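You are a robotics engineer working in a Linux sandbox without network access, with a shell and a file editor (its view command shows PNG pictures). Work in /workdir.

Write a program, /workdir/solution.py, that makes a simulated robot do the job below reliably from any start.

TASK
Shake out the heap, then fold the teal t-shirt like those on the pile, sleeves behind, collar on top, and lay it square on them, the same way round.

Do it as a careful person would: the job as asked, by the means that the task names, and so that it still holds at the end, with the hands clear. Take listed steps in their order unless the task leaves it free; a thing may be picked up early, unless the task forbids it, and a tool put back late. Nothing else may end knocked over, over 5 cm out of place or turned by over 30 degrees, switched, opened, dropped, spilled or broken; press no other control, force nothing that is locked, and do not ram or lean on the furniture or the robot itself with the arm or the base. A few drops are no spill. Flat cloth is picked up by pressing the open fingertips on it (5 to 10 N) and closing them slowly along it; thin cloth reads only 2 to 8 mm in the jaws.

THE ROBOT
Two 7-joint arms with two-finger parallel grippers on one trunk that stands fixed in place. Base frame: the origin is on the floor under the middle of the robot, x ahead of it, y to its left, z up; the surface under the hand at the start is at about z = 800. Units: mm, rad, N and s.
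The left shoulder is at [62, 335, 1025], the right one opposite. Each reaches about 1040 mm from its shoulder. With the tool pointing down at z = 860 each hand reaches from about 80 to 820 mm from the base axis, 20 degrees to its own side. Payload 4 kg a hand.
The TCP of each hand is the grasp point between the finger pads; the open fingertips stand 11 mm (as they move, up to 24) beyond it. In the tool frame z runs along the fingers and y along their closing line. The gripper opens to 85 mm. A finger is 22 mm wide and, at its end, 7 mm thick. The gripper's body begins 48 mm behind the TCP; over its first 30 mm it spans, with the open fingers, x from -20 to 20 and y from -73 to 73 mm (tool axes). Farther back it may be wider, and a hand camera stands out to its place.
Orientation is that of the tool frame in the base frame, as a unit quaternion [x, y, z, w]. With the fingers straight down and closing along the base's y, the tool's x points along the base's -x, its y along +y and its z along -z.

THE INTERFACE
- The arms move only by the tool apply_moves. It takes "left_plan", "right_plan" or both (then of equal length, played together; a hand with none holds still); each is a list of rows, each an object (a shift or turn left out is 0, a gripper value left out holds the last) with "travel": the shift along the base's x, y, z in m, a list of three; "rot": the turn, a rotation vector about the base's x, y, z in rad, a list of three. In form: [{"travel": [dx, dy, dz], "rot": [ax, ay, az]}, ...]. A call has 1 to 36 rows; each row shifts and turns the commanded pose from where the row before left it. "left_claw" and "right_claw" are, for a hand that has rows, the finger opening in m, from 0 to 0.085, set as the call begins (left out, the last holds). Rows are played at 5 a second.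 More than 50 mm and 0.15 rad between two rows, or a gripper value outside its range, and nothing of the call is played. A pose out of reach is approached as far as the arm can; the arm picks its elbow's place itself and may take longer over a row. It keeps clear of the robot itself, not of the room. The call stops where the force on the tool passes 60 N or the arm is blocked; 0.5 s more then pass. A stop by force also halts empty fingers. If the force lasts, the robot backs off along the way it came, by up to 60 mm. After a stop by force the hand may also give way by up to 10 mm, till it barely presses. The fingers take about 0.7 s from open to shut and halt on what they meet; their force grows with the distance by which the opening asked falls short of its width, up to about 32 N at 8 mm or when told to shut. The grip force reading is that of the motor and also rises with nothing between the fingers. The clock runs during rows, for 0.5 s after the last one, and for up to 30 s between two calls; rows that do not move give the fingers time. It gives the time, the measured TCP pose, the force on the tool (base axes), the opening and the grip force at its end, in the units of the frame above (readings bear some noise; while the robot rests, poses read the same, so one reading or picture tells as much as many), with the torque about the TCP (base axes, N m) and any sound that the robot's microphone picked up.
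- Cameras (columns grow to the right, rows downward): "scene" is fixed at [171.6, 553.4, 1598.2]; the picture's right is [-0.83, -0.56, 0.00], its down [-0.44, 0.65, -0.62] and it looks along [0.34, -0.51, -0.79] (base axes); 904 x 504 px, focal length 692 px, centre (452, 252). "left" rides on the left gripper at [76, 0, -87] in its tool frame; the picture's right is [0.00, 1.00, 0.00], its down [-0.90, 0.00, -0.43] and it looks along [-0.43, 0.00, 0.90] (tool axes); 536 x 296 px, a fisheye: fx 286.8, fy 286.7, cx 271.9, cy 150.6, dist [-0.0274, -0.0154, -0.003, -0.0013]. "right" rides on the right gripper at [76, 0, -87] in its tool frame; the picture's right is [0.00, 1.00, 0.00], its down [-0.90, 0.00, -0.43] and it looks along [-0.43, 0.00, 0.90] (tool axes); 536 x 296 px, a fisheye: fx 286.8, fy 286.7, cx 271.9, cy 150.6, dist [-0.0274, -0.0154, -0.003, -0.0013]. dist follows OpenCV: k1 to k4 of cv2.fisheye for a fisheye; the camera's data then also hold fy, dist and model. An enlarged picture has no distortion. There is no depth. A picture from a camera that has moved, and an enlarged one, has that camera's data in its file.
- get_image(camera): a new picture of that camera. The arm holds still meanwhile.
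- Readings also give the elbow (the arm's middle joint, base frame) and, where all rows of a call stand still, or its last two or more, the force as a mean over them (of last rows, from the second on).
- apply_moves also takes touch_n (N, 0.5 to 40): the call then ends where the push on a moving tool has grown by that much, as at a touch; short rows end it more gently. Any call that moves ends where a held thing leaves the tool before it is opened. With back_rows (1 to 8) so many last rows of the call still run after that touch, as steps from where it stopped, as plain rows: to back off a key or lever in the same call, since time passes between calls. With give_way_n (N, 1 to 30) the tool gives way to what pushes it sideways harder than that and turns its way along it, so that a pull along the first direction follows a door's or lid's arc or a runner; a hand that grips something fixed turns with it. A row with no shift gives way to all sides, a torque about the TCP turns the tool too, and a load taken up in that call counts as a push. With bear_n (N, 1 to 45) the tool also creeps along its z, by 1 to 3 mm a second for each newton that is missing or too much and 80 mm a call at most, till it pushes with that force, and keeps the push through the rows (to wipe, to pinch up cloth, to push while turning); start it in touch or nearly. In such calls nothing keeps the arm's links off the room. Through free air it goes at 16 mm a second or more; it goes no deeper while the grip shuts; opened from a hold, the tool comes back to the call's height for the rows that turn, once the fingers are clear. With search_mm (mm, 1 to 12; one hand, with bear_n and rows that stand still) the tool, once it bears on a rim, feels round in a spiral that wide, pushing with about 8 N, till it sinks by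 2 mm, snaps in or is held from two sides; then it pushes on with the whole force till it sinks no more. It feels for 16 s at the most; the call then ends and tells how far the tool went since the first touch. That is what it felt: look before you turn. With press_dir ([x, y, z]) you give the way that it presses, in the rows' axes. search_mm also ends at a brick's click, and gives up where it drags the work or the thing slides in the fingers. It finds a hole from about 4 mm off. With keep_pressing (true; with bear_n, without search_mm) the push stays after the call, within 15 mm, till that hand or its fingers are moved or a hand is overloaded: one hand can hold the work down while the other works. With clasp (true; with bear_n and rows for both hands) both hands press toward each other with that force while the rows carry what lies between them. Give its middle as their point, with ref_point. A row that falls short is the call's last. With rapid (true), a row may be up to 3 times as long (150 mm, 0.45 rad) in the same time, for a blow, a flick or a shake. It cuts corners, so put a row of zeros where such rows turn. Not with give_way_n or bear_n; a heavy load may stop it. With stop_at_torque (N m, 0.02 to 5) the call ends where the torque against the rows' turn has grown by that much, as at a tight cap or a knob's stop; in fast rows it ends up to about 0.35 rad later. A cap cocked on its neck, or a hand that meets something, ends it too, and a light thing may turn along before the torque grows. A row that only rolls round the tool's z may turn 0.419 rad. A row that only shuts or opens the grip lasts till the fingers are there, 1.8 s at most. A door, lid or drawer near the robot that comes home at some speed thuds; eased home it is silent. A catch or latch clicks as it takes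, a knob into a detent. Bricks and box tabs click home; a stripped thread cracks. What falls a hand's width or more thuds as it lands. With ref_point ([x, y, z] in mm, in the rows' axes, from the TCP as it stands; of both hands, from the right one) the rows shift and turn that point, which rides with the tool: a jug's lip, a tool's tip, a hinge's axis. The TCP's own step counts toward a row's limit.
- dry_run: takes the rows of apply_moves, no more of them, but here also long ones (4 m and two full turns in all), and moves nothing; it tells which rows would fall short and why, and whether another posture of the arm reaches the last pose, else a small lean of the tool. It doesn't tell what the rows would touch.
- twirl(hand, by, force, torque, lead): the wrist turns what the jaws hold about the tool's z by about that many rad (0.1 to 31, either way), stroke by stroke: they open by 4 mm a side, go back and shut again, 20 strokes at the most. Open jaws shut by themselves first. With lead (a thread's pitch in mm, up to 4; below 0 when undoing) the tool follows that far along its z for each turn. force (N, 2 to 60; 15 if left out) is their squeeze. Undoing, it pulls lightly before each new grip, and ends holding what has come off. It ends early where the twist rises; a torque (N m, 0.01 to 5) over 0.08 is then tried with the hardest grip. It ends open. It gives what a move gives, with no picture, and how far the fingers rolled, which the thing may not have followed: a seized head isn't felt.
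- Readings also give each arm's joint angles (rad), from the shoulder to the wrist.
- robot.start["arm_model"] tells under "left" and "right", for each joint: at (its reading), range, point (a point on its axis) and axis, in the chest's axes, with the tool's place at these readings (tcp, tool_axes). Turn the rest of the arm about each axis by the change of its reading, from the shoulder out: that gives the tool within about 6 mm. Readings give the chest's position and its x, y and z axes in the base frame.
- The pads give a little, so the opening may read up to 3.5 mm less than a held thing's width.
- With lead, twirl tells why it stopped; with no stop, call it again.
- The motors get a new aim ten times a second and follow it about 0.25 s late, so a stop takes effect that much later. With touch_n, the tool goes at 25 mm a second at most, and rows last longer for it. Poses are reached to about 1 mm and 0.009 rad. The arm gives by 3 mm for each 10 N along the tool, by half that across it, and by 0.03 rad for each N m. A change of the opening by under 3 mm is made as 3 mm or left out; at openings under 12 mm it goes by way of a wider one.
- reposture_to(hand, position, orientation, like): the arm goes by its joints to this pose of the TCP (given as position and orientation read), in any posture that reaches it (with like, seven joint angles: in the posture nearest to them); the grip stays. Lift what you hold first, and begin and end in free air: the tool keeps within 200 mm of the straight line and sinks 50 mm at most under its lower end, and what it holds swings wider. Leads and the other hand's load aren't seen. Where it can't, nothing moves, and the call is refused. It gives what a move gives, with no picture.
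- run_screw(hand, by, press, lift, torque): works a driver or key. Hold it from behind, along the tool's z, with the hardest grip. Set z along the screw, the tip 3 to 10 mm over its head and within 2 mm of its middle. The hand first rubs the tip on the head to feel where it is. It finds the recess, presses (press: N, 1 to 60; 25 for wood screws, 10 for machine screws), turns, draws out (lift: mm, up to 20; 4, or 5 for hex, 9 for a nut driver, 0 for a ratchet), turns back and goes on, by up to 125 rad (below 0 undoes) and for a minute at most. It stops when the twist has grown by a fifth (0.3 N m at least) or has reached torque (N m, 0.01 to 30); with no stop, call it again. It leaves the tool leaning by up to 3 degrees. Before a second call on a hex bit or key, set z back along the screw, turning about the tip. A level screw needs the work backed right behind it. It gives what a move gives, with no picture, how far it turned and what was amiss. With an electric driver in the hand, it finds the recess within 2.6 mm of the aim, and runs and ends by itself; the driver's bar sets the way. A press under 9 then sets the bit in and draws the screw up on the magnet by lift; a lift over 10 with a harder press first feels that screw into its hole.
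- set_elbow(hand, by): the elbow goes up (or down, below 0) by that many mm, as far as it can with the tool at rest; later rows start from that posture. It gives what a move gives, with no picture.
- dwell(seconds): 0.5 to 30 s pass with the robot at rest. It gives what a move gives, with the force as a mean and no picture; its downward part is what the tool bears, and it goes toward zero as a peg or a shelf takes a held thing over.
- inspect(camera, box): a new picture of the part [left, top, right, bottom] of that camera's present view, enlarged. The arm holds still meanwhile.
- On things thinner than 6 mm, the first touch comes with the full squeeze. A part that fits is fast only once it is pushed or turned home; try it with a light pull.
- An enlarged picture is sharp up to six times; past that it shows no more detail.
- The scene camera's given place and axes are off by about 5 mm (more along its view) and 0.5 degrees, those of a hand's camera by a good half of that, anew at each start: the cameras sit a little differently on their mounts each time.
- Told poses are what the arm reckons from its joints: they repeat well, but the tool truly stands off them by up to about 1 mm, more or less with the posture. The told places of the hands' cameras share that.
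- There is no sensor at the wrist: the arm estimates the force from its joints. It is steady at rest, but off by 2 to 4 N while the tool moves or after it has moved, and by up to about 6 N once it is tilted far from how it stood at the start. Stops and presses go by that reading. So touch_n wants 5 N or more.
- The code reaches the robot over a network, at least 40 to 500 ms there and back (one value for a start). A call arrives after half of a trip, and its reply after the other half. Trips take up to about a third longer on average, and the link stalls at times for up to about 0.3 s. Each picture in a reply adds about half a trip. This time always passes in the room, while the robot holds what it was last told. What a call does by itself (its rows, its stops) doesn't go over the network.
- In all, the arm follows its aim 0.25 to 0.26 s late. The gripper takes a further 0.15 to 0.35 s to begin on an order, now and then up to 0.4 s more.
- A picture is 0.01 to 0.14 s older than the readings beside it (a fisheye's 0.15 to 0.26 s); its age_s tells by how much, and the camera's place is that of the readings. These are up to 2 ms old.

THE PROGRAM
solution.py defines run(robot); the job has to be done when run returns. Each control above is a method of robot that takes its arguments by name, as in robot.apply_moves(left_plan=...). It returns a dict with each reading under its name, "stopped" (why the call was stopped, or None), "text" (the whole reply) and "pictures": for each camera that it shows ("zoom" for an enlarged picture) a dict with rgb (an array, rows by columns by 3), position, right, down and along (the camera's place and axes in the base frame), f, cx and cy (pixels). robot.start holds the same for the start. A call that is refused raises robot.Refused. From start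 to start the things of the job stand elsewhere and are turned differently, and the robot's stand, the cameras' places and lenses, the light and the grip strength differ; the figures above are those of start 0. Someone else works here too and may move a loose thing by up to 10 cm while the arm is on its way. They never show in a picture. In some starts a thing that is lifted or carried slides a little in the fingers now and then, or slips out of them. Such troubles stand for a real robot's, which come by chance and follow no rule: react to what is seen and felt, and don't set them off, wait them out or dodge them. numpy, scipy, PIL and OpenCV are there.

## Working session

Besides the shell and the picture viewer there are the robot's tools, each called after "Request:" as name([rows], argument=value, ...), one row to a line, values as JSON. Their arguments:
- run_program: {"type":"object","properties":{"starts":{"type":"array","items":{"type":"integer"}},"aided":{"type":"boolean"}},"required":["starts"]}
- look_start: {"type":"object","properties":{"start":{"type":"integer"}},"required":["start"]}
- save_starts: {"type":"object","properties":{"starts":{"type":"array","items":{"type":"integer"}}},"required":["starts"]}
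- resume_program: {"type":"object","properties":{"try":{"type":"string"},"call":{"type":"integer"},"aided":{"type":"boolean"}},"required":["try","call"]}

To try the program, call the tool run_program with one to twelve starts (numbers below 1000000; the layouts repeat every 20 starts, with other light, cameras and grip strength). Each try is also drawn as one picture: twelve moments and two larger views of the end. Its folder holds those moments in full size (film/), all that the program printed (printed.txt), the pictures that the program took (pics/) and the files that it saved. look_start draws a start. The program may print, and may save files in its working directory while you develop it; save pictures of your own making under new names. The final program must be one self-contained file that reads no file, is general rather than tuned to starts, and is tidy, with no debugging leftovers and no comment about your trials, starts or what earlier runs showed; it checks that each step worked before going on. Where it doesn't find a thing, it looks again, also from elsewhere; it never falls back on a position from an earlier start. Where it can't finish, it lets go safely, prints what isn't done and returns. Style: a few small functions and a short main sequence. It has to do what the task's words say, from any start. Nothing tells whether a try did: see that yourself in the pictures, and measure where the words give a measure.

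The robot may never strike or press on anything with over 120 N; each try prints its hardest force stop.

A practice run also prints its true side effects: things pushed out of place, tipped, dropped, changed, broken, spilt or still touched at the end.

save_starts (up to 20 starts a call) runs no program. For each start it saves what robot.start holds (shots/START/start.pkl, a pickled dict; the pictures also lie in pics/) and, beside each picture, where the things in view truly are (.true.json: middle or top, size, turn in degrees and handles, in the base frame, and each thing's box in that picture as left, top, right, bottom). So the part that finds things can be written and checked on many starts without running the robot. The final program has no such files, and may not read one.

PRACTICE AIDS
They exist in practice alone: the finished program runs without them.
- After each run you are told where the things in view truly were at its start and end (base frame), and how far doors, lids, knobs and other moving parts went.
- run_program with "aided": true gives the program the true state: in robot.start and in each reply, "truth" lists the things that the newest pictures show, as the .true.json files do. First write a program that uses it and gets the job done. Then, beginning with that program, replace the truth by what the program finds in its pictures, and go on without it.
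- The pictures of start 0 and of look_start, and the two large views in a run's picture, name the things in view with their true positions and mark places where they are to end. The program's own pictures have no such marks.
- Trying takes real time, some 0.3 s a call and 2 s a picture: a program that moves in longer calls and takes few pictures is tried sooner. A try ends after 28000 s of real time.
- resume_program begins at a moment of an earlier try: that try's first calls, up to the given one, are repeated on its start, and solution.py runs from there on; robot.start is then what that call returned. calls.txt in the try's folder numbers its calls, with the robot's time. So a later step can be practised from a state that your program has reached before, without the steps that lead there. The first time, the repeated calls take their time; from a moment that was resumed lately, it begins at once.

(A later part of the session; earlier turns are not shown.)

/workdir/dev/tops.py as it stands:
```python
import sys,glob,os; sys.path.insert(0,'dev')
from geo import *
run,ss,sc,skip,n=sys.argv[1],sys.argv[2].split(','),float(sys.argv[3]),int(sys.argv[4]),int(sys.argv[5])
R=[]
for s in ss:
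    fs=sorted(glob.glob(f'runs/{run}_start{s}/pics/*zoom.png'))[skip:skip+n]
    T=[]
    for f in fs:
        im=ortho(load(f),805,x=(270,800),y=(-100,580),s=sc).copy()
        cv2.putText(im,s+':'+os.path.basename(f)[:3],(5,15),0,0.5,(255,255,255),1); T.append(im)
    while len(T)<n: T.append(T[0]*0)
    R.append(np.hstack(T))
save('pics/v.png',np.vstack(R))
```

View /workdir/pics/v.png

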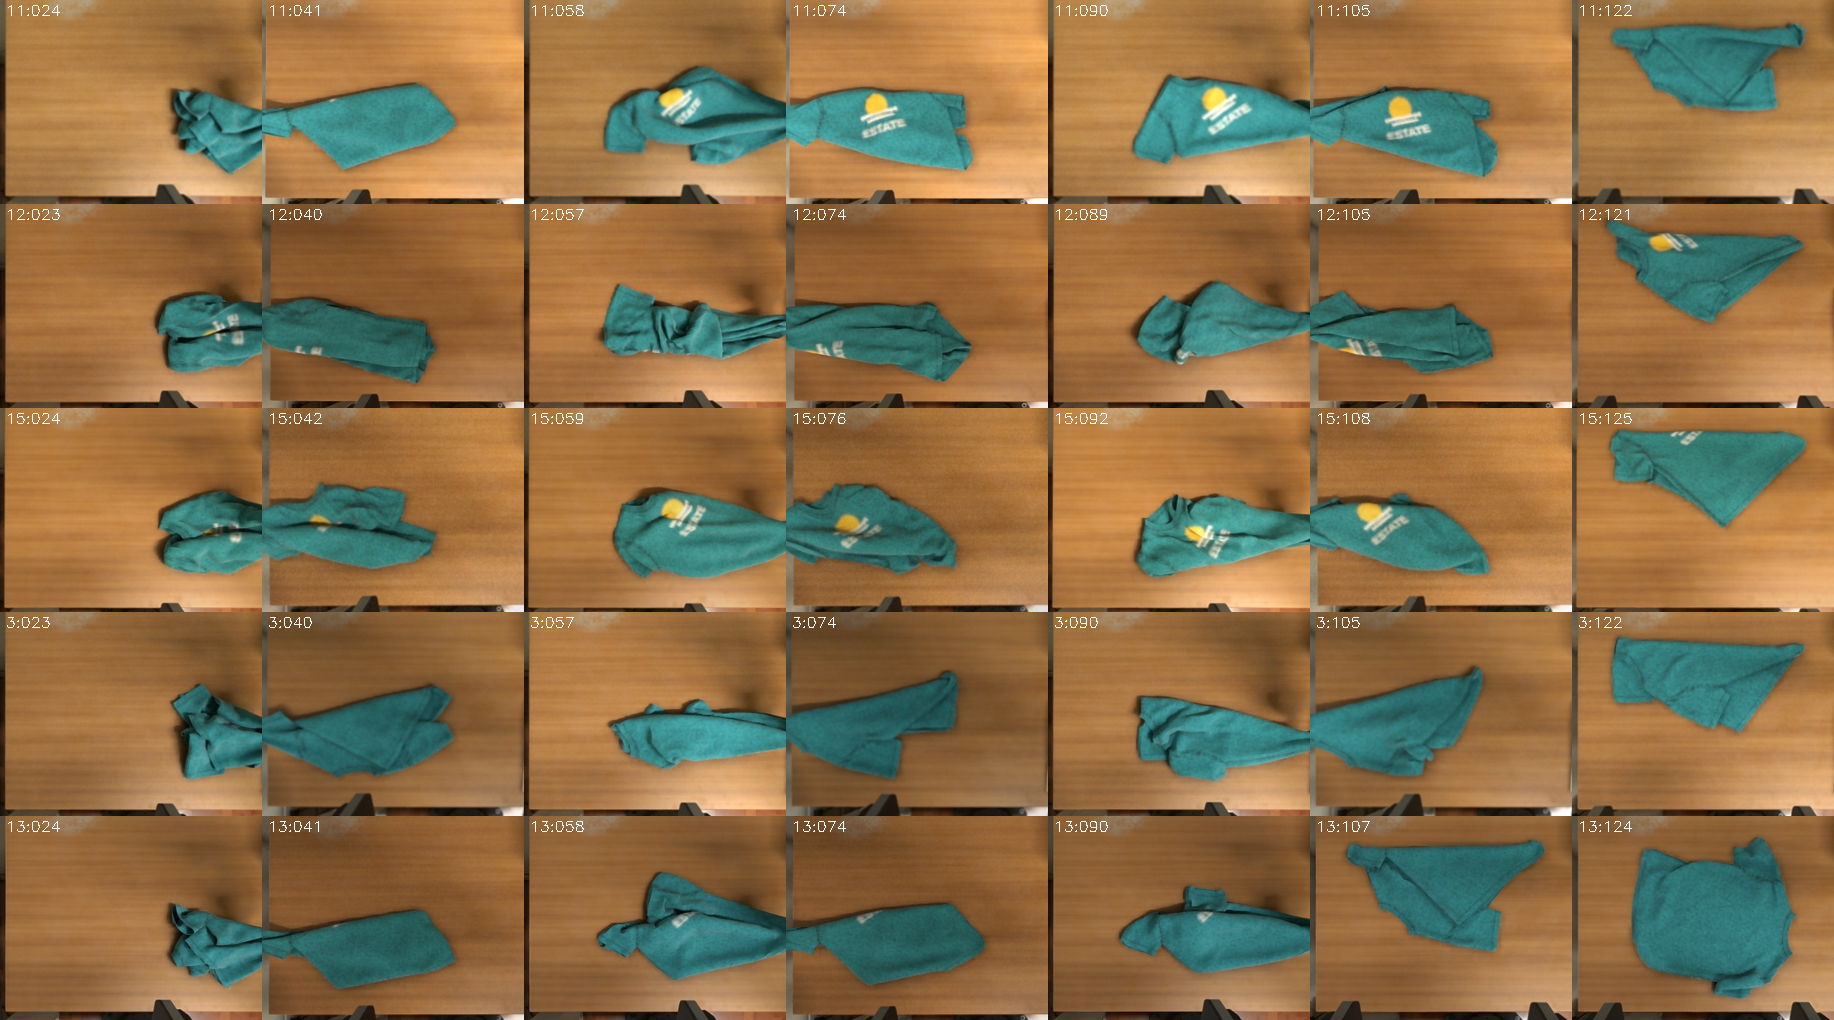

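```bash
cd /workdir && for r in 005 007 010; do for d in runs/${r}_start*; do echo -n "== $d "; awk '/^#/{split($2,a,"=");t=a[2];next} /^      q|TRUTH|^  |^Trace|^Runtime/{next} {printf "%s[%d] ", $0, t}' $d/log.txt | sed -e 's/{[^}]*}//' -e 's/FOLD.*BUNDLE/…BUNDLE/' -e 's/SPAN /S/g' -e 's/\[ *[-0-9]*\. [^]]*\]//g' | cut -c1-420; echo; done; done; grep -n "def shake_out" -B22 -A26 dev/job010.py
```

```text
== runs/005_start0 0 [0] look 28944 0 0.227  [(np.float64(0.448), 132), (np.float64(0.438), 352), (np.float64(0.433), 290), (np.float64(0.424), 180)][17] look 63452 463 0.493  [(np.float64(0.815), 151), (np.float64(0.812), 142), (np.float64(0.811), 143), (np.float64(0.81), 152)][66] look 87312 0 0.656  [(np.float64(0.908), 218), (np.float64(0.902), 217), (np.float64(0.899), 218), (np.float64(0.888), 221)][118] spread True False  [[[418

== runs/005_start1 1 [0] look 28092 0 0.22  [(np.float64(0.431), 138), (np.float64(0.43), 310), (np.float64(0.421), 310), (np.float64(0.41), 352)][18] look 104144 517 0.774  [(np.float64(0.919), 223), (np.float64(0.911), 221), (np.float64(0.816), -5), (np.float64(0.811), 0)][71] spread False True  [[[394.7, 215.7], [0.9, 0.3]], [[621.1, -24.4], [0.4, 0.9]]][71] look 139824 516 0.925  [(np.float64(0.924), 269), (np.float64(0.924), 270),

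== runs/005_start10 10 [0] look 28940 0 0.227  [(np.float64(0.445), 130), (np.float64(0.443), 352), (np.float64(0.431), 287), (np.float64(0.42), 178)][19] look 60108 180 0.469  [(np.float64(0.807), 155), (np.float64(0.806), 152), (np.float64(0.789), 145), (np.float64(0.751), 242)][66] look 86496 0 0.646  [(np.float64(0.884), 217), (np.float64(0.878), 220), (np.float64(0.868), 170), (np.float64(0.865), 167)][116] spread True False  [[[42

== runs/005_start11 11 [0] look 27416 0 0.216  [(np.float64(0.427), 311), (np.float64(0.423), 136), (np.float64(0.418), 131), (np.float64(0.411), 115)][16] look 100432 481 0.753  [(np.float64(0.907), 225), (np.float64(0.872), 222), (np.float64(0.822), 113), (np.float64(0.811), 112)][62] spread False True  [[[390.1, 255.7], [0.9, 0.4]], [[674.3, -25.8], [0.4, 0.9]]][62] look 134788 402 0.901  [(np.float64(0.908), 270), (np.float64(0.906)

== runs/005_start2 2 [0] look 28244 0 0.222  [(np.float64(0.437), 353), (np.float64(0.436), 109), (np.float64(0.43), 318), (np.float64(0.398), 21)][19] look 60612 472 0.472  [(np.float64(0.791), 151), (np.float64(0.789), 149), (np.float64(0.785), 242), (np.float64(0.785), 157)][67] look 83864 0 0.634  [(np.float64(0.885), 220), (np.float64(0.883), 216), (np.float64(0.87), 220), (np.float64(0.862), 221)][119] spread True False  [[[410.3

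== runs/005_start3 3 [0] look 27988 0 0.219  [(np.float64(0.436), 311), (np.float64(0.428), 136), (np.float64(0.421), 308), (np.float64(0.414), 117)][18] look 102876 499 0.765  [(np.float64(0.925), 224), (np.float64(0.896), 222), (np.float64(0.813), -3), (np.float64(0.808), 113)][66] spread False True  [[[401.8, 167.9], [0.9, 0.3]], [[584.4, -17.2], [0.4, 0.9]]][66] look 134020 504 0.894  [(np.float64(0.918), 268), (np.float64(0.901), 

== runs/005_start4 4 [0] look 28292 0 0.223  [(np.float64(0.433), 353), (np.float64(0.431), 104), (np.float64(0.429), 312), (np.float64(0.428), 318)][17] look 57772 432 0.454  [(np.float64(0.752), 149), (np.float64(0.743), 147), (np.float64(0.739), 152), (np.float64(0.732), 134)][63] look 80300 0 0.61  [(np.float64(0.81), 222), (np.float64(0.767), 235), (np.float64(0.765), 230), (np.float64(0.764), 169)][113] look 91452 433 0.7  [(np.f

== runs/005_start5 5 [0] look 27492 0 0.216  [(np.float64(0.425), 130), (np.float64(0.424), 135), (np.float64(0.422), 310), (np.float64(0.413), 308)][16] look 59236 0 0.46  [(np.float64(0.771), 273), (np.float64(0.768), 177), (np.float64(0.76), 269), (np.float64(0.758), 235)][63] look 101812 525 0.76  [(np.float64(0.932), 224), (np.float64(0.891), 222), (np.float64(0.808), 116), (np.float64(0.808), -2)][114] spread False True  [[[393.9

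== runs/005_start6 6 [0] look 28424 0 0.223  [(np.float64(0.438), 108), (np.float64(0.436), 312), (np.float64(0.436), 104), (np.float64(0.433), 352)][17] look 56424 495 0.441  [(np.float64(0.781), 257), (np.float64(0.748), 156), (np.float64(0.734), 155), (np.float64(0.732), 339)][69] look 77408 0 0.587  [(np.float64(0.832), 219), (np.float64(0.824), 221), (np.float64(0.818), 171), (np.float64(0.817), 171)][119] look 86860 0 0.655  [(np

== runs/005_start7 7 [0] look 28764 0 0.225  [(np.float64(0.435), 352), (np.float64(0.429), 288), (np.float64(0.403), 20), (np.float64(0.401), 235)][17] look 58204 471 0.457  [(np.float64(0.773), 146), (np.float64(0.769), 149), (np.float64(0.768), 152), (np.float64(0.762), 149)][66] look 74728 0 0.578  [(np.float64(0.766), 108), (np.float64(0.765), 14), (np.float64(0.763), 111), (np.float64(0.761), 28)][123] look 82256 1 0.617  [(np.fl

== runs/005_start8 8 [0] look 28708 0 0.226  [(np.float64(0.44), 352), (np.float64(0.44), 130), (np.float64(0.437), 318), (np.float64(0.431), 289)][17] look 62296 0 0.484  [(np.float64(0.83), 155), (np.float64(0.821), 154), (np.float64(0.816), 156), (np.float64(0.808), 147)][69] look 63368 0 0.495  [(np.float64(0.789), 130), (np.float64(0.786), 126), (np.float64(0.759), 200), (np.float64(0.758), 196)][123] look 72104 0 0.558  [(np.floa

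== runs/005_start9 9 [0] look 28516 0 0.224  [(np.float64(0.435), 354), (np.float64(0.424), 288), (np.float64(0.401), 21), (np.float64(0.395), 242)][20] look 61392 379 0.476  [(np.float64(0.776), 151), (np.float64(0.772), 146), (np.float64(0.765), 145), (np.float64(0.764), 143)][71] look 75952 0 0.583  [(np.float64(0.858), 158), (np.float64(0.85), 161), (np.float64(0.835), 228), (np.float64(0.833), 235)][123] spread True False  [[[614.

== runs/007_start0 0 [0] S1 219 2.5[50] S2 395 4.3[78] FIT 78104 False 0.556  0.877 [97] S1 412 1.9[133] S2 402 3.1[159] FIT 72688 False 0.518  0.889 [178] S1 407 2.8[214] S2 424 3.7[240] S1 421 2.5[292] S2 425 2.8[320] FIT 77696 False 0.548  0.902 [338] TROUBLE the right hand cannot reach [338] FIT 77628 False 0.546  0.901 [345] TROUBLE the right hand cannot reach [345] FIT 77640 False 0.546  0.899 [352] TROUBLE the right hand cannot 

== runs/007_start1 1 [0] S1 180 3.1[52] S2 430 3.1[82] FIT 96748 False 0.64  0.93 [101] FIT 141028 False 0.971  0.971 [137] FOLD 1 (94, 94) {'right': np.float64(262.4754965638236), 'left': np.float64(108.15029444925375)}[149] EDGE [91.93424065 97.41341043] [215.22457673 140.78036716][161] FOLD -1 (94, 94) {'right': np.float64(245.15595887039268), 'left': np.float64(63.642878356498215)}[171] EDGE [82.99759288 82.70105684] [ 97.49518841 

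== runs/007_start10 10 [0] S1 227 3.6[54] S2 396 3.1[84] FIT 70168 False 0.499  0.819 [106] S1 470 3.1[144] S2 409 2.9[173] FIT 72964 False 0.519  0.883 [194] TROUBLE the right hand cannot reach [194] FIT 72940 False 0.519  0.881 [203] S1 429 2.9[276] S2 440 3.1[306] FIT 77000 False 0.548  0.908 [325] FIT 116860 True 0.822  0.882 [362] FIT 112560 False 0.785  0.877 [403] S1 454 2.9[442] S2 457 3.1[472] FIT 83412 False 0.588  0.925 [491]

== runs/007_start11 11 [0] S1 180 4.3[45] S2 418 3.2[73] FIT 92084 False 0.627  0.922 [90] FIT 137496 False 0.946  0.95 [122] FOLD 1 (94, 94) {'right': np.float64(275.5058735275913), 'left': np.float64(111.06031792484202)}[131] EDGE [ 87.55240514 102.82718671] [221.73085351 146.24494377][143] FOLD -1 (94, 94) {'right': np.float64(269.72091818324157), 'left': np.float64(74.94033538136995)}[151] EDGE [69.55546723 86.82990856] [98.23150734

== runs/007_start2 2 [0] S1 218 3.7[51] S2 413 2.4[78] FIT 73832 False 0.525  0.862 [97] S1 421 3.7[130] S2 418 2.7[155] FIT 78772 False 0.56  0.898 [171] S1 412 4.1[202] S2 415 2.4[228] FIT 79320 False 0.563  0.897 [246] S1 421 4.1[280] S2 421 2.7[305] FIT 77952 False 0.554  0.902 [321] S1 421 4.1[352] S2 403 2.7[379] FIT 74696 False 0.531  0.884 [398] S1 417 2.7[430] S2 464 2.7[456] FIT 84208 False 0.591  0.949 [472] FIT 120284 False

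== runs/007_start3 3 [0] S1 207 2.4[50] S2 442 2.8[77] FIT 96144 False 0.636  0.925 [95] FIT 139996 False 0.963  0.97 [130] FOLD 1 (94, 94) {'right': np.float64(225.57651996749496), 'left': np.float64(109.49208952183983)}[139] EDGE [101.24020724  97.8554215 ] [220.38055114 141.55837118][150] FOLD -1 (94, 94) {'right': np.float64(261.61167968309496), 'left': np.float64(70.47678118899967)}[158] EDGE [93.48562947 83.64421062] [100.6586629

== runs/007_start4 4 [0] S1 207 3.4[49] S2 439 2.3[75] FIT 76924 False 0.54  0.921 [94] S1 468 1.9[125] S2 446 2.3[152] FIT 72928 False 0.516  0.871 [170] S1 429 3.0[233] S2 441 2.3[259] FIT 100128 False 0.706  0.951 [278] S1 459 2.7[307] S2 444 2.3[333] FIT 103404 False 0.726  0.952 [350] TROUBLE the right hand cannot reach [350] FIT 103492 False 0.726  0.951 [357] TROUBLE the right hand cannot reach [357] FIT 103324 False 0.725  0.95

== runs/007_start5 5 [0] S1 196 3.3[48] S2 439 3.0[73] FIT 101700 False 0.675  0.942 [90] FIT 138264 False 0.956  0.962 [122] FOLD 1 (94, 94) {'right': np.float64(211.94801615336615), 'left': np.float64(109.13240870291156)}[132] EDGE [94.65474536 99.98313392] [213.56510675 143.78238963][142] FOLD -1 (94, 94) {'right': np.float64(246.8622933286337), 'left': np.float64(70.0262672809913)}[151] EDGE [75.631975   78.09042492] [ 97.5927869  

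== runs/007_start6 6 [0] S1 219 3.1[54] S2 429 3.1[83] FIT 73824 False 0.523  0.872 [101] S1 428 2.7[139] S2 436 3.1[169] FIT 73248 False 0.521  0.858 [190] TROUBLE the right hand cannot reach [190] FIT 73276 False 0.52  0.857 [200] TROUBLE the right hand cannot reach [200] FIT 73188 False 0.519  0.854 [208] TROUBLE the right hand cannot reach [208] 

== runs/007_start7 7 [0] S1 208 3.1[53] S2 412 2.3[85] FIT 75144 False 0.536  0.886 [106] S1 431 2.3[145] S2 440 3.1[176] FIT 70684 False 0.503  0.845 [197] TROUBLE the right hand cannot reach [197] FIT 70796 False 0.504  0.846 [206] TROUBLE the right hand cannot reach [206] FIT 70756 False 0.504  0.844 [215] TROUBLE the right hand cannot reach [215] 

== runs/007_start8 8 [0] S1 205 4.8[56] S2 415 3.6[88] FIT 76864 False 0.543  0.897 [108] S1 459 2.8[145] S2 432 2.4[175] FIT 106756 False 0.746  0.914 [194] TROUBLE the right hand cannot reach [194] FIT 106732 False 0.745  0.897 [203] TROUBLE the right hand cannot reach [203] FIT 106820 False 0.742  0.908 [212] TROUBLE the right hand cannot reach [212] 

== runs/007_start9 9 [0] S1 211 2.4[57] S2 414 2.4[87] FIT 80688 False 0.574  0.905 [107] TROUBLE the right hand cannot reach [107] FIT 80612 False 0.573  0.904 [117] TROUBLE the right hand cannot reach [117] FIT 80568 False 0.574  0.904 [125] TROUBLE the right hand cannot reach [125] 

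== runs/010_start0 1 [0] FIT 28936 False 0.207 [18] OP shake_out[18] S207 3.7[49] S424 2.8[75] S451 2.5[104] STRETCH 451 511 [-1.9, -1.9, -0.7] [1.4, 2.9, -0.3][109] FIT 89288 False 0.631 [127] OP corners [[449.0, 120.0], [723.0, -26.0]][127] CORNERS 2.5 2.5[136] STRETCH 307 354 [-1.5, -2.2, 0.1] [2.5, 3.2, -0.5][143] FIT 110832 True 0.773 [162] OP corners [[581.0, 96.0], [802.0, 93.0]][162] CORNERS 2.5 2.5[171] STRETCH 217 279 [-1.1, 

== runs/010_start1 0 [0] FIT 28096 False 0.202 [19] OP shake_out[19] S188 2.9[52] S425 3.1[79] S439 2.9[108] STRETCH 440 474 [0.0, -2.5, 0.1] [-0.3, 2.7, 0.1][112] FIT 87556 False 0.618 [130] OP corners [[447.0, 122.0], [719.0, -31.0]][130] CORNERS 1.9 2.9[140] STRETCH 309 372 [0.6, -3.3, -0.3] [-0.3, 2.8, 0.2][146] FIT 128948 True 0.903 [167] OP corners [[328.0, 299.0], [525.0, 32.0]][167] CORNERS 2.4 1.9[177] STRETCH 325 384 [0.0, -3

== runs/010_start11 6 [0] FIT 27412 False 0.197 [17] OP shake_out[17] S220 2.8[45] S470 2.8[68] S471 3.6[92] STRETCH 473 512 [-0.8, -5.3, 1.2] [-0.1, 3.8, 0.5][95] FIT 86424 False 0.601 [112] OP corners [[450.0, 113.0], [718.0, -1.0]][112] CORNERS 2.4 3.6[120] STRETCH 285 318 [-0.4, -3.9, 0.4] [-0.5, 2.8, 0.6][125] FIT 105524 True 0.73 [142] OP corners [[776.0, 389.0], [340.0, 209.0]][142] CORNERS 3.2 2.8[150] STRETCH 471 508 [0.3, -5.1

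== runs/010_start13 8 [0] FIT 27504 False 0.198 [19] OP shake_out[19] S220 2.1[50] S455 2.9[74] S478 2.3[97] STRETCH 477 517 [0.6, -3.2, 0.4] [0.8, 1.8, -1.4][101] FIT 86740 False 0.604 [118] OP corners [[459.0, 117.0], [727.0, -6.0]][118] CORNERS 2.3 2.3[128] STRETCH 293 331 [0.0, 0.3, 1.1] [-1.3, -1.1, -1.0][133] FIT 110844 True 0.768 [151] OP corners [[778.0, 393.0], [342.0, 220.0]][151] CORNERS 2.9 2.3[159] STRETCH 473 505 [0.5, -3.

== runs/010_start14 11 [0] FIT 27000 False 0.194 [18] OP shake_out[18] S194 2.4[50] S436 3.6[78] S446 2.8[103] STRETCH 448 499 [1.5, -1.9, -1.1] [0.8, 4.1, -0.1][108] FIT 86544 False 0.606 [124] OP corners [[443.0, 127.0], [716.0, 7.0]][124] CORNERS 2.0 2.8[133] STRETCH 297 368 [1.4, -1.4, -0.8] [0.9, 1.4, 0.3][139] FIT 108584 True 0.764 [159] OP corners [[765.0, 386.0], [350.0, 196.0]][159] CORNERS 3.6 2.4[170] STRETCH 457 490 [1.6, -1

== runs/010_start2 2 [0] FIT 28248 False 0.202 [20] OP shake_out[20] S218 2.4[49] S416 3.1[75] S426 3.7[99] STRETCH 427 474 [-0.6, -1.0, -0.6] [-0.6, 1.6, -0.9][103] FIT 78448 False 0.552 [120] OP corners [[564.0, 421.0], [732.0, 24.0]][120] CORNERS 3.1 3.7[127] STRETCH 428 487 [-0.5, -4.1, 0.0] [0.9, 4.8, -2.5][132] FIT 81820 False 0.583 [150] OP corners [[495.0, 153.0], [742.0, -21.0]][150] CORNERS 2.4 3.1[158] STRETCH 299 369 [0.0, 

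== runs/010_start3 3 [0] FIT 28004 False 0.201 [19] OP shake_out[19] S236 2.4[47] S462 4.0[77] S459 2.4[101] STRETCH 459 518 [0.3, -2.7, -1.2] [-0.6, 4.5, -3.0][106] FIT 84640 False 0.596 [122] OP corners [[455.0, 118.0], [713.0, -22.0]][122] CORNERS 2.4 2.4[131] STRETCH 287 329 [0.7, -3.4, -1.6] [0.8, 5.3, -3.4][136] FIT 103712 True 0.696 [155] OP corners [[342.0, 206.0], [797.0, 84.0]][155] CORNERS 2.8 3.2[165] STRETCH 470 510 [1.3, 

== runs/010_start4 4 [0] FIT 28312 False 0.203 [18] OP shake_out[18] S211 2.3[44] S422 2.3[67] S448 2.3[90] STRETCH 449 478 [0.9, 2.9, 0.6] [-0.5, -0.2, 0.1][94] FIT 89168 False 0.629 [109] OP corners [[425.0, 138.0], [706.0, 5.0]][109] CORNERS 2.7 2.7[118] STRETCH 307 351 [-1.9, -1.4, -2.1] [0.5, 1.3, -1.8][123] FIT 99044 True 0.685 [141] OP corners [[367.0, 183.0], [758.0, 79.0]][141] CORNERS 2.3 3.4[149] STRETCH 403 456 [0.6, 1.2, -

== runs/010_start5 5 [0] FIT 27468 False 0.197 [17] OP shake_out[17] S230 3.3[50] S441 3.3[76] S451 2.2[100] STRETCH 452 508 [-0.9, -4.2, -0.8] [-0.3, 3.5, 1.5][104] FIT 89196 False 0.623 [120] OP corners [[452.0, 103.0], [722.0, -21.0]][120] CORNERS 1.9 3.7[128] STRETCH 294 349 [1.3, -3.3, -0.7] [-0.7, 4.3, -1.0][134] FIT 112772 True 0.785 [151] OP corners [[549.0, 100.0], [804.0, 117.0]][151] CORNERS 3.7 3.0[160] STRETCH 252 292 [1.9

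== runs/010_start6 7 [0] FIT 28400 False 0.204 [18] OP shake_out[18] S211 3.1[52] S448 2.7[82] S455 2.7[110] STRETCH 454 513 [-0.3, -4.2, 1.7] [-0.1, 4.2, -0.7][114] FIT 86508 False 0.601 [133] OP corners [[460.0, 111.0], [719.0, 1.0]][133] CORNERS 2.7 2.3[144] STRETCH 279 325 [0.7, -3.1, 1.0] [0.3, 3.7, -2.2][151] FIT 105536 True 0.716 [170] OP corners [[344.0, 219.0], [768.0, 83.0]][170] TROUBLE the right hand holds no cloth[181] FIT

== runs/010_start7 9 [0] FIT 28760 False 0.206 [18] OP shake_out[18] S203 2.7[55] S436 2.7[85] S463 2.3[115] STRETCH 465 504 [-0.2, -2.5, -1.2] [1.0, 3.3, 0.6][119] FIT 90368 False 0.627 [140] OP corners [[439.0, 124.0], [724.0, -1.0]][140] CORNERS 2.1 2.3[151] STRETCH 306 355 [0.1, -4.8, 0.0] [0.4, 5.3, 0.2][158] FIT 109580 True 0.759 [178] OP corners [[344.0, 219.0], [802.0, 99.0]][178] CORNERS 2.3 2.7[189] STRETCH 475 514 [-0.1, -2.

== runs/010_start8 10 [0] FIT 28744 False 0.206 [18] OP shake_out[18] S216 3.2[53] S426 3.6[85] S438 3.2[114] STRETCH 439 465 [0.4, -0.9, -1.6] [0.1, 0.6, 0.6][119] FIT 78020 False 0.548 [138] OP corners [[593.0, 444.0], [732.0, 10.0]][138] CORNERS 4.4 2.4[152] STRETCH 456 516 [-1.1, -4.6, -2.7] [-0.3, 2.0, 1.6][157] FIT 92528 False 0.652 [177] OP corners [[465.0, 137.0], [740.0, -29.0]][177] CORNERS 2.8 2.0[188] STRETCH 313 359 [-1.1,

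86-def shake_and_lay(arms, depth):
87-    """Shake what both hands hold and lay it down away from the robot. It hangs down by about that depth."""
88-    hoist(arms, between(arms)[1])
89-    span = stretch(arms)
90-    carry_pair(arms, span, [(430, MIDDLE, 1300, 0)])
91-    arms.shake(HANDS)
92-    near, far = 530 - 0.62 * depth, 590 + 0.35 * depth
93-    carry_pair(arms, span, [(near + share * (far - near), MIDDLE, 812 + height * depth, 0) for share, height in ((0, 0.95), (0.35, 0.55), (0.7, 0.2), (1, 0))])
94-    arms.let_go(HANDS)
95-
96-
97-def hang_and_drag(arms, hand, depth=490):
98-    """Shake the shirt by the one point that the hand holds, and draw it out on the table towards that hand's side."""
99-    side, other = SIDE[hand], OTHER[hand]
100-    at = lambda y, z: (480, MIDDLE + side * y, z, 0)
101-    arms.reach({other: carrying(other, {other: (380, 570, 1200, 0) if other == "left" else (420, -200, 1150, 0)})})
102-    x, y, z, yaw = arms.place(hand)
103-    arms.carry({hand: [(min(x, 560), (y + MIDDLE) / 2, max(z, 1100), yaw / 2), at(30, 1400)]}, 90)
104-    arms.shake([hand])
105-    arms.carry({hand: [at(-170, TABLE + depth), at(30, TABLE + 0.47 * depth), at(240, 850)]}, 70)
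106-
107-
108:def shake_out(arms, shirt):
109-    """Hang the shirt by its lowest end, hand after hand, till two opposite corners are held; lay it down by them."""
110-    hand, depths = "right", (490, 490)
111-    if shirt.area < 45000:
112-        pose = pinching(hand, {hand: (shirt.middle, np.array([0, 1]))}, TABLE + 42, 0)
113-        arms.reach({hand: raised(pose, 130)}, 60)
114-        arms.move({hand: [pose]})
115-        arms.stay([hand], 1, 0)
116-        depths = (320, 490, 490)
117-    if not arms.holds(hand):
118-        arms.pinch(end_grip(shirt, hand, shirt.middle), P["op"])
119-    for depth in depths:
120-        if arms.holds(OTHER[hand]):
121-            arms.let_go([OTHER[hand]])
122-        hang_and_drag(arms, hand, depth)
123-        hand = OTHER[hand]
124-        arms.reach({hand: np.array([390.0, MIDDLE + SIDE[hand] * 150, 1250, 25, 0, 0])}, 85)
125-        arms.pinch(end_grip(see_shirt(arms.picture(hand)), hand, arms.pose(OTHER[hand])[:2]), P["op"])
126-        log("SPAN", round(between(arms)[1]), arms.now[hand + "_opening"])
127-    shake_and_lay(arms, 320)
128-
129-
130-def pinch_pair(arms, grips, goal, **options):
131-    """Pinch with both hands (left, right), ready to turn to the goal's slant."""
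132-    arms.pinch(dict(zip(HANDS, grips)), P["op"], turn=goal - slant(grips[0][0], grips[1][0]), **options)
133-
134-
```

```bash
cd /workdir && grep -n "def hang_and_drag" -A36 runs/011_start0/solution.py; grep -n "def end_grip" -B14 -A12 runs/010_start0/solution.py; grep -n "def end_grip" -B14 -A12 runs/011_start0/solution.py;  grep -n "def pinch(" -A16 runs/010_start0/solution.py; grep -n "def pinch(" -A22 runs/011_start0/solution.py; python3 dev/tops.py 010 0,2,4,6,7,8 3.0 0 5; cp pics/v.png pics/v1.png;  python3 dev/tops.py 011 0,2,4,6,7,8 3.0 0 5; python3 -c "
import cv2,numpy as np
a=cv2.imread('pics/v1.png');b=cv2.imread('pics/v.png');cv2.imwrite('pics/v.png',np.hstack([a,b]))"
```

```text
496:def hang_and_drag(arms, hand, depth=490):
497-    """Shake the shirt by the one point that the hand holds, and draw it out on the table towards that hand's side."""
498-    side, other = SIDE[hand], OTHER[hand]
499-    at = lambda y, z: (480, MIDDLE + side * y, z, 0)
500-    arms.reach({other: carrying(other, {other: (380, 570, 1200, 0) if other == "left" else (420, -200, 1150, 0)})})
501-    x, y, z, yaw = arms.place(hand)
502-    arms.carry({hand: [(min(x, 560), (y + MIDDLE) / 2, max(z, 1100), yaw / 2), at(30, 1400)]}, 90)
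503-    arms.shake([hand])
504-    arms.carry({hand: [at(-170, TABLE + depth), at(30, TABLE + 0.47 * depth), at(240, 850)]}, 70)
505-
506-
507-def shake_out(arms, shirt):
508-    """Hang the shirt by its lowest end, hand after hand, till two opposite corners are held; lay it down by them."""
509-    hand, depths = "right", (490, 490)
510-    if shirt.area < 45000:
511-        pose = pinching(hand, {hand: (shirt.middle, np.array([0, 1]))}, TABLE + 42, 0)
512-        arms.reach({hand: raised(pose, 130)}, 60)
513-        arms.move({hand: [pose]})
514-        arms.stay([hand], 1, 0)
515-        depths = (320, 490, 490)
516-    if not arms.holds(hand):
517-        arms.pinch(end_grip(shirt, hand, shirt.middle), P["op"])
518-    for depth in depths:
519-        if arms.holds(OTHER[hand]):
520-            arms.let_go([OTHER[hand]])
521-        hang_and_drag(arms, hand, depth)
522-        hand = OTHER[hand]
523-        arms.reach({hand: np.array([390.0, MIDDLE + SIDE[hand] * 150, 1250, 25, 0, 0])}, 85)
524-        arms.pinch(end_grip(see_shirt(arms.picture(hand)), hand, arms.pose(OTHER[hand])[:2]), P["op"])
525-        log("SPAN", round(between(arms)[1]), arms.now[hand + "_opening"])
526-    shake_and_lay(arms, 320)
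527-
528-
529-def pinch_pair(arms, grips, goal, **options):
530-    """Pinch with both hands (left, right), ready to turn to the goal's slant."""
531-    arms.pinch(dict(zip(HANDS, grips)), P["op"], turn=goal - slant(grips[0][0], grips[1][0]), **options)
532-
403-    middle, turn, size = (np.mean([face[i] for face in faces], 0) for i in range(3))
404-    log("PILE", np.round(middle), round(turn, 1), round(top), np.round(size))
405-    return middle, turn, top
406-
407-
408-def edge_grip(shirt, near, inward, bite=28):
409-    """A grip with one finger on the table and the other that far in on the cloth."""
410-    return shirt.nearest(near) + (bite - P["op"] / 2) * inward, inward
411-
412-
413-def corner_grip(shirt, corner):
414-    return edge_grip(shirt, corner, unit(shirt.points[np.linalg.norm(shirt.points - corner, axis=1) < 50].mean(0) - corner))
415-
416-
417:def end_grip(shirt, hand, origin):
418-    """A grip on the point farthest from the origin that the hand reaches."""
419-    for corner in shirt.by_distance(origin)[::3]:
420-        grips = {hand: corner_grip(shirt, corner)}
421-        if within_reach(grips):
422-            return grips
423-    raise Trouble("the shirt is out of reach")
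424-
425-
426-def slant(left, right):
427-    """The turn of the line between the hands: 0 with the left one on the left, 90 with it in front of the right one."""
428-    return wrap(bearing(left - right) - 90)
429-
--
602-    arms.pinch(grips, P["op"])
603-    lengths = {hand: 2 * (side * to_shirt(pose, arms.pose(hand)[:2])[1] - crease) - P["slack"] for hand, crease in zip(("right", "left"), creases)}
604-    log("FOLD", side, np.round(creases), np.round(list(lengths.values())), arms.now["left_opening"], arms.now["right_opening"])
605-    fold_over(arms, inward, lengths, 10, 0.7)
606-
607-
608-def squared(shirt, pose, stations):
609-    """The pose moved onto the middle line and the top of a shirt that is folded to a strip."""
610-    off = (side_edge(shirt, pose, 1, stations) - side_edge(shirt, pose, -1, stations)) / 2
611-    slope, offset = np.polyfit(stations, off, 1)
612-    pose = np.r_[on_shirt(pose, (CHEST[0], offset + slope * CHEST[0])), pose[2] + np.degrees(np.arctan(slope))]
613-    return np.r_[pose[:2] + to_shirt(pose, shirt.edge)[:, 0].max() * heading(pose[2]), pose[2]]
614-
615-
616:def end_grips(shirt, pose, end, station, bite, opening, diag=0):
617-    """Grips on the two corners at the collar's end (1) or the other end (-1): the far one first."""
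618-    along, across = to_shirt(pose, shirt.points).T
619-    grips = []
620-    for side in (1, -1):
621-        out = side * (side_edge(shirt, pose, side, [station])[0] - P["inset"] * (1 - 0.7 * diag))
622-        edge = end * np.max(end * along[abs(across - out) < 6])
623-        inward = turned(unit((-end, -diag * side)), pose[2])
624-        grips.append((on_shirt(pose, (edge, out)) + (bite - opening / 2) * inward, inward))
625-    return grips
626-
627-
628-def fold_hem(arms, shirt, pose):
428-    middle, turn, size = (np.mean([face[i] for face in faces], 0) for i in range(3))
429-    log("PILE", np.round(middle), round(turn, 1), round(top), np.round(size))
430-    return middle, turn, top
431-
432-
433-def edge_grip(shirt, near, inward, bite=28):
434-    """A grip with one finger on the table and the other that far in on the cloth."""
435-    return shirt.nearest(near) + (bite - P["op"] / 2) * inward, inward
436-
437-
438-def corner_grip(shirt, corner):
439-    return edge_grip(shirt, corner, unit(shirt.points[np.linalg.norm(shirt.points - corner, axis=1) < 50].mean(0) - corner))
440-
441-
442:def end_grip(shirt, hand, origin):
443-    """A grip on the point farthest from the origin that the hand reaches."""
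444-    for corner in shirt.by_distance(origin)[::3]:
445-        grips = {hand: corner_grip(shirt, corner)}
446-        if within_reach(grips):
447-            return grips
448-    raise Trouble("the shirt is out of reach")
449-
450-
451-def slant(left, right):
452-    """The turn of the line between the hands: 0 with the left one on the left, 90 with it in front of the right one."""
453-    return wrap(bearing(left - right) - 90)
454-
--
653-    arms.pinch(grips, P["op"])
654-    lengths = {hand: 2 * (side * to_shirt(pose, arms.pose(hand)[:2])[1] - crease) - P["slack"] for hand, crease in zip(("right", "left"), creases)}
655-    log("FOLD", side, np.round(creases), np.round(list(lengths.values())), arms.now["left_opening"], arms.now["right_opening"])
656-    fold_over(arms, inward, lengths, 10, 0.7)
657-
658-
659-def squared(shirt, pose, stations):
660-    """The pose moved onto the middle line and the top of a shirt that is folded to a strip."""
661-    off = (side_edge(shirt, pose, 1, stations) - side_edge(shirt, pose, -1, stations)) / 2
662-    slope, offset = np.polyfit(stations, off, 1)
663-    pose = np.r_[on_shirt(pose, (CHEST[0], offset + slope * CHEST[0])), pose[2] + np.degrees(np.arctan(slope))]
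664-    return np.r_[pose[:2] + to_shirt(pose, shirt.edge)[:, 0].max() * heading(pose[2]), pose[2]]
665-
666-
667:def end_grips(shirt, pose, end, station, inside):
668-    """Grips on the two corners at the collar's end (1) or the other end (-1): the far one first."""
669-    along, across = to_shirt(pose, shirt.points).T
670-    grips = []
671-    for side in (1, -1):
672-        out = side * (side_edge(shirt, pose, side, [station])[0] - P["inset"])
673-        edge = end * np.max(end * along[abs(across - out) < 6])
674-        grips.append((on_shirt(pose, (edge - end * inside, out)), -end * heading(pose[2])))
675-    return grips
676-
677-
678-def fold_hem(arms, shirt, pose):
679-    arms.pinch(dict(zip(HANDS, end_grips(shirt, pose, -1, -350, P["bite"] - P["op"] / 2))), P["op"])
353:    def pinch(self, grips, opening, turn=0, above=7, roll=0):
354-        """Press the open fingertips on the cloth and close them. A grip is (spot, closing direction)."""
355-        poses = {hand: pinching(hand, grips, TABLE, turn) + np.r_[0, 0, 0, roll * grips[hand][1], 0] for hand in grips}
356-        self.reach({hand: raised(pose, 90) for hand, pose in poses.items()}, opening)
357-        self.move({hand: [raised(pose, above + 18), raised(pose, above)] for hand, pose in poses.items()})
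358-        press = dict(bear_n=P["force"], press_dir=[0, 0, -1])
359-        self.stay(poses, 5 + above // 5, **press)
360-        self.stay(poses, 1, 0, **press)
361-        self.check_hold(poses)
362-
363-    def let_go(self, hands, opening=36):
364-        self.stay(hands, 1, opening)
365-        self.move(self.route({hand: [raised(self.place(hand), 70)] for hand in hands}, BRISK))
366-
367-    def shake(self, hands):
368-        jolt = [{"travel": [0, 0, dz]} for dz in (-0.11, 0, 0.11, 0)]
369-        self.play({hand: jolt * 2 for hand in hands}, rapid=True)
372:    def pinch(self, grips, opening, turn=0, above=7, roll=0, force=7, steps=1, follow=0):
373-        """Press the open fingertips on the cloth and close them. A grip is (spot, closing direction)."""
374-        poses = {hand: pinching(hand, grips, TABLE, turn) + np.r_[0, 0, 0, roll * grips[hand][1], 0] for hand in grips}
375-        self.reach({hand: raised(pose, 90) for hand, pose in poses.items()}, opening)
376-        self.move({hand: [raised(pose, above + 18), raised(pose, above)] for hand, pose in poses.items()})
377-        press = dict(bear_n=force, press_dir=[0, 0, -1])
378-        self.stay(poses, 5 + above // 5, **press)
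379-        for left in np.linspace(opening, 0, steps + 1)[1:-1]:
380-            self.play({hand: [{"travel": [0, 0, 0]}, {"travel": np.r_[follow * opening / (steps - 1) / 2000 * grips[hand][1], 0].tolist()}] + [{"travel": [0, 0, 0]}] * 2 for hand in poses}, left, **press)
381-        self.stay(poses, 1, 0, **press)
382-        self.check_hold(poses)
383-
384-    def let_go(self, hands, opening=36):
385-        self.stay(hands, 1, opening)
386-        self.move(self.route({hand: [raised(self.place(hand), 70)] for hand in hands}, BRISK))
387-
388-    def shake(self, hands):
389-        jolt = [{"travel": [0, 0, dz]} for dz in (-0.11, 0, 0.11, 0)]
390-        self.play({hand: jolt * 2 for hand in hands}, rapid=True)
391-        self.check_hold(hands)
392-
393-    def picture(self, hand, box=(68, 0, 468, 296)):
394-        self.call("dwell", seconds=0.5)
```

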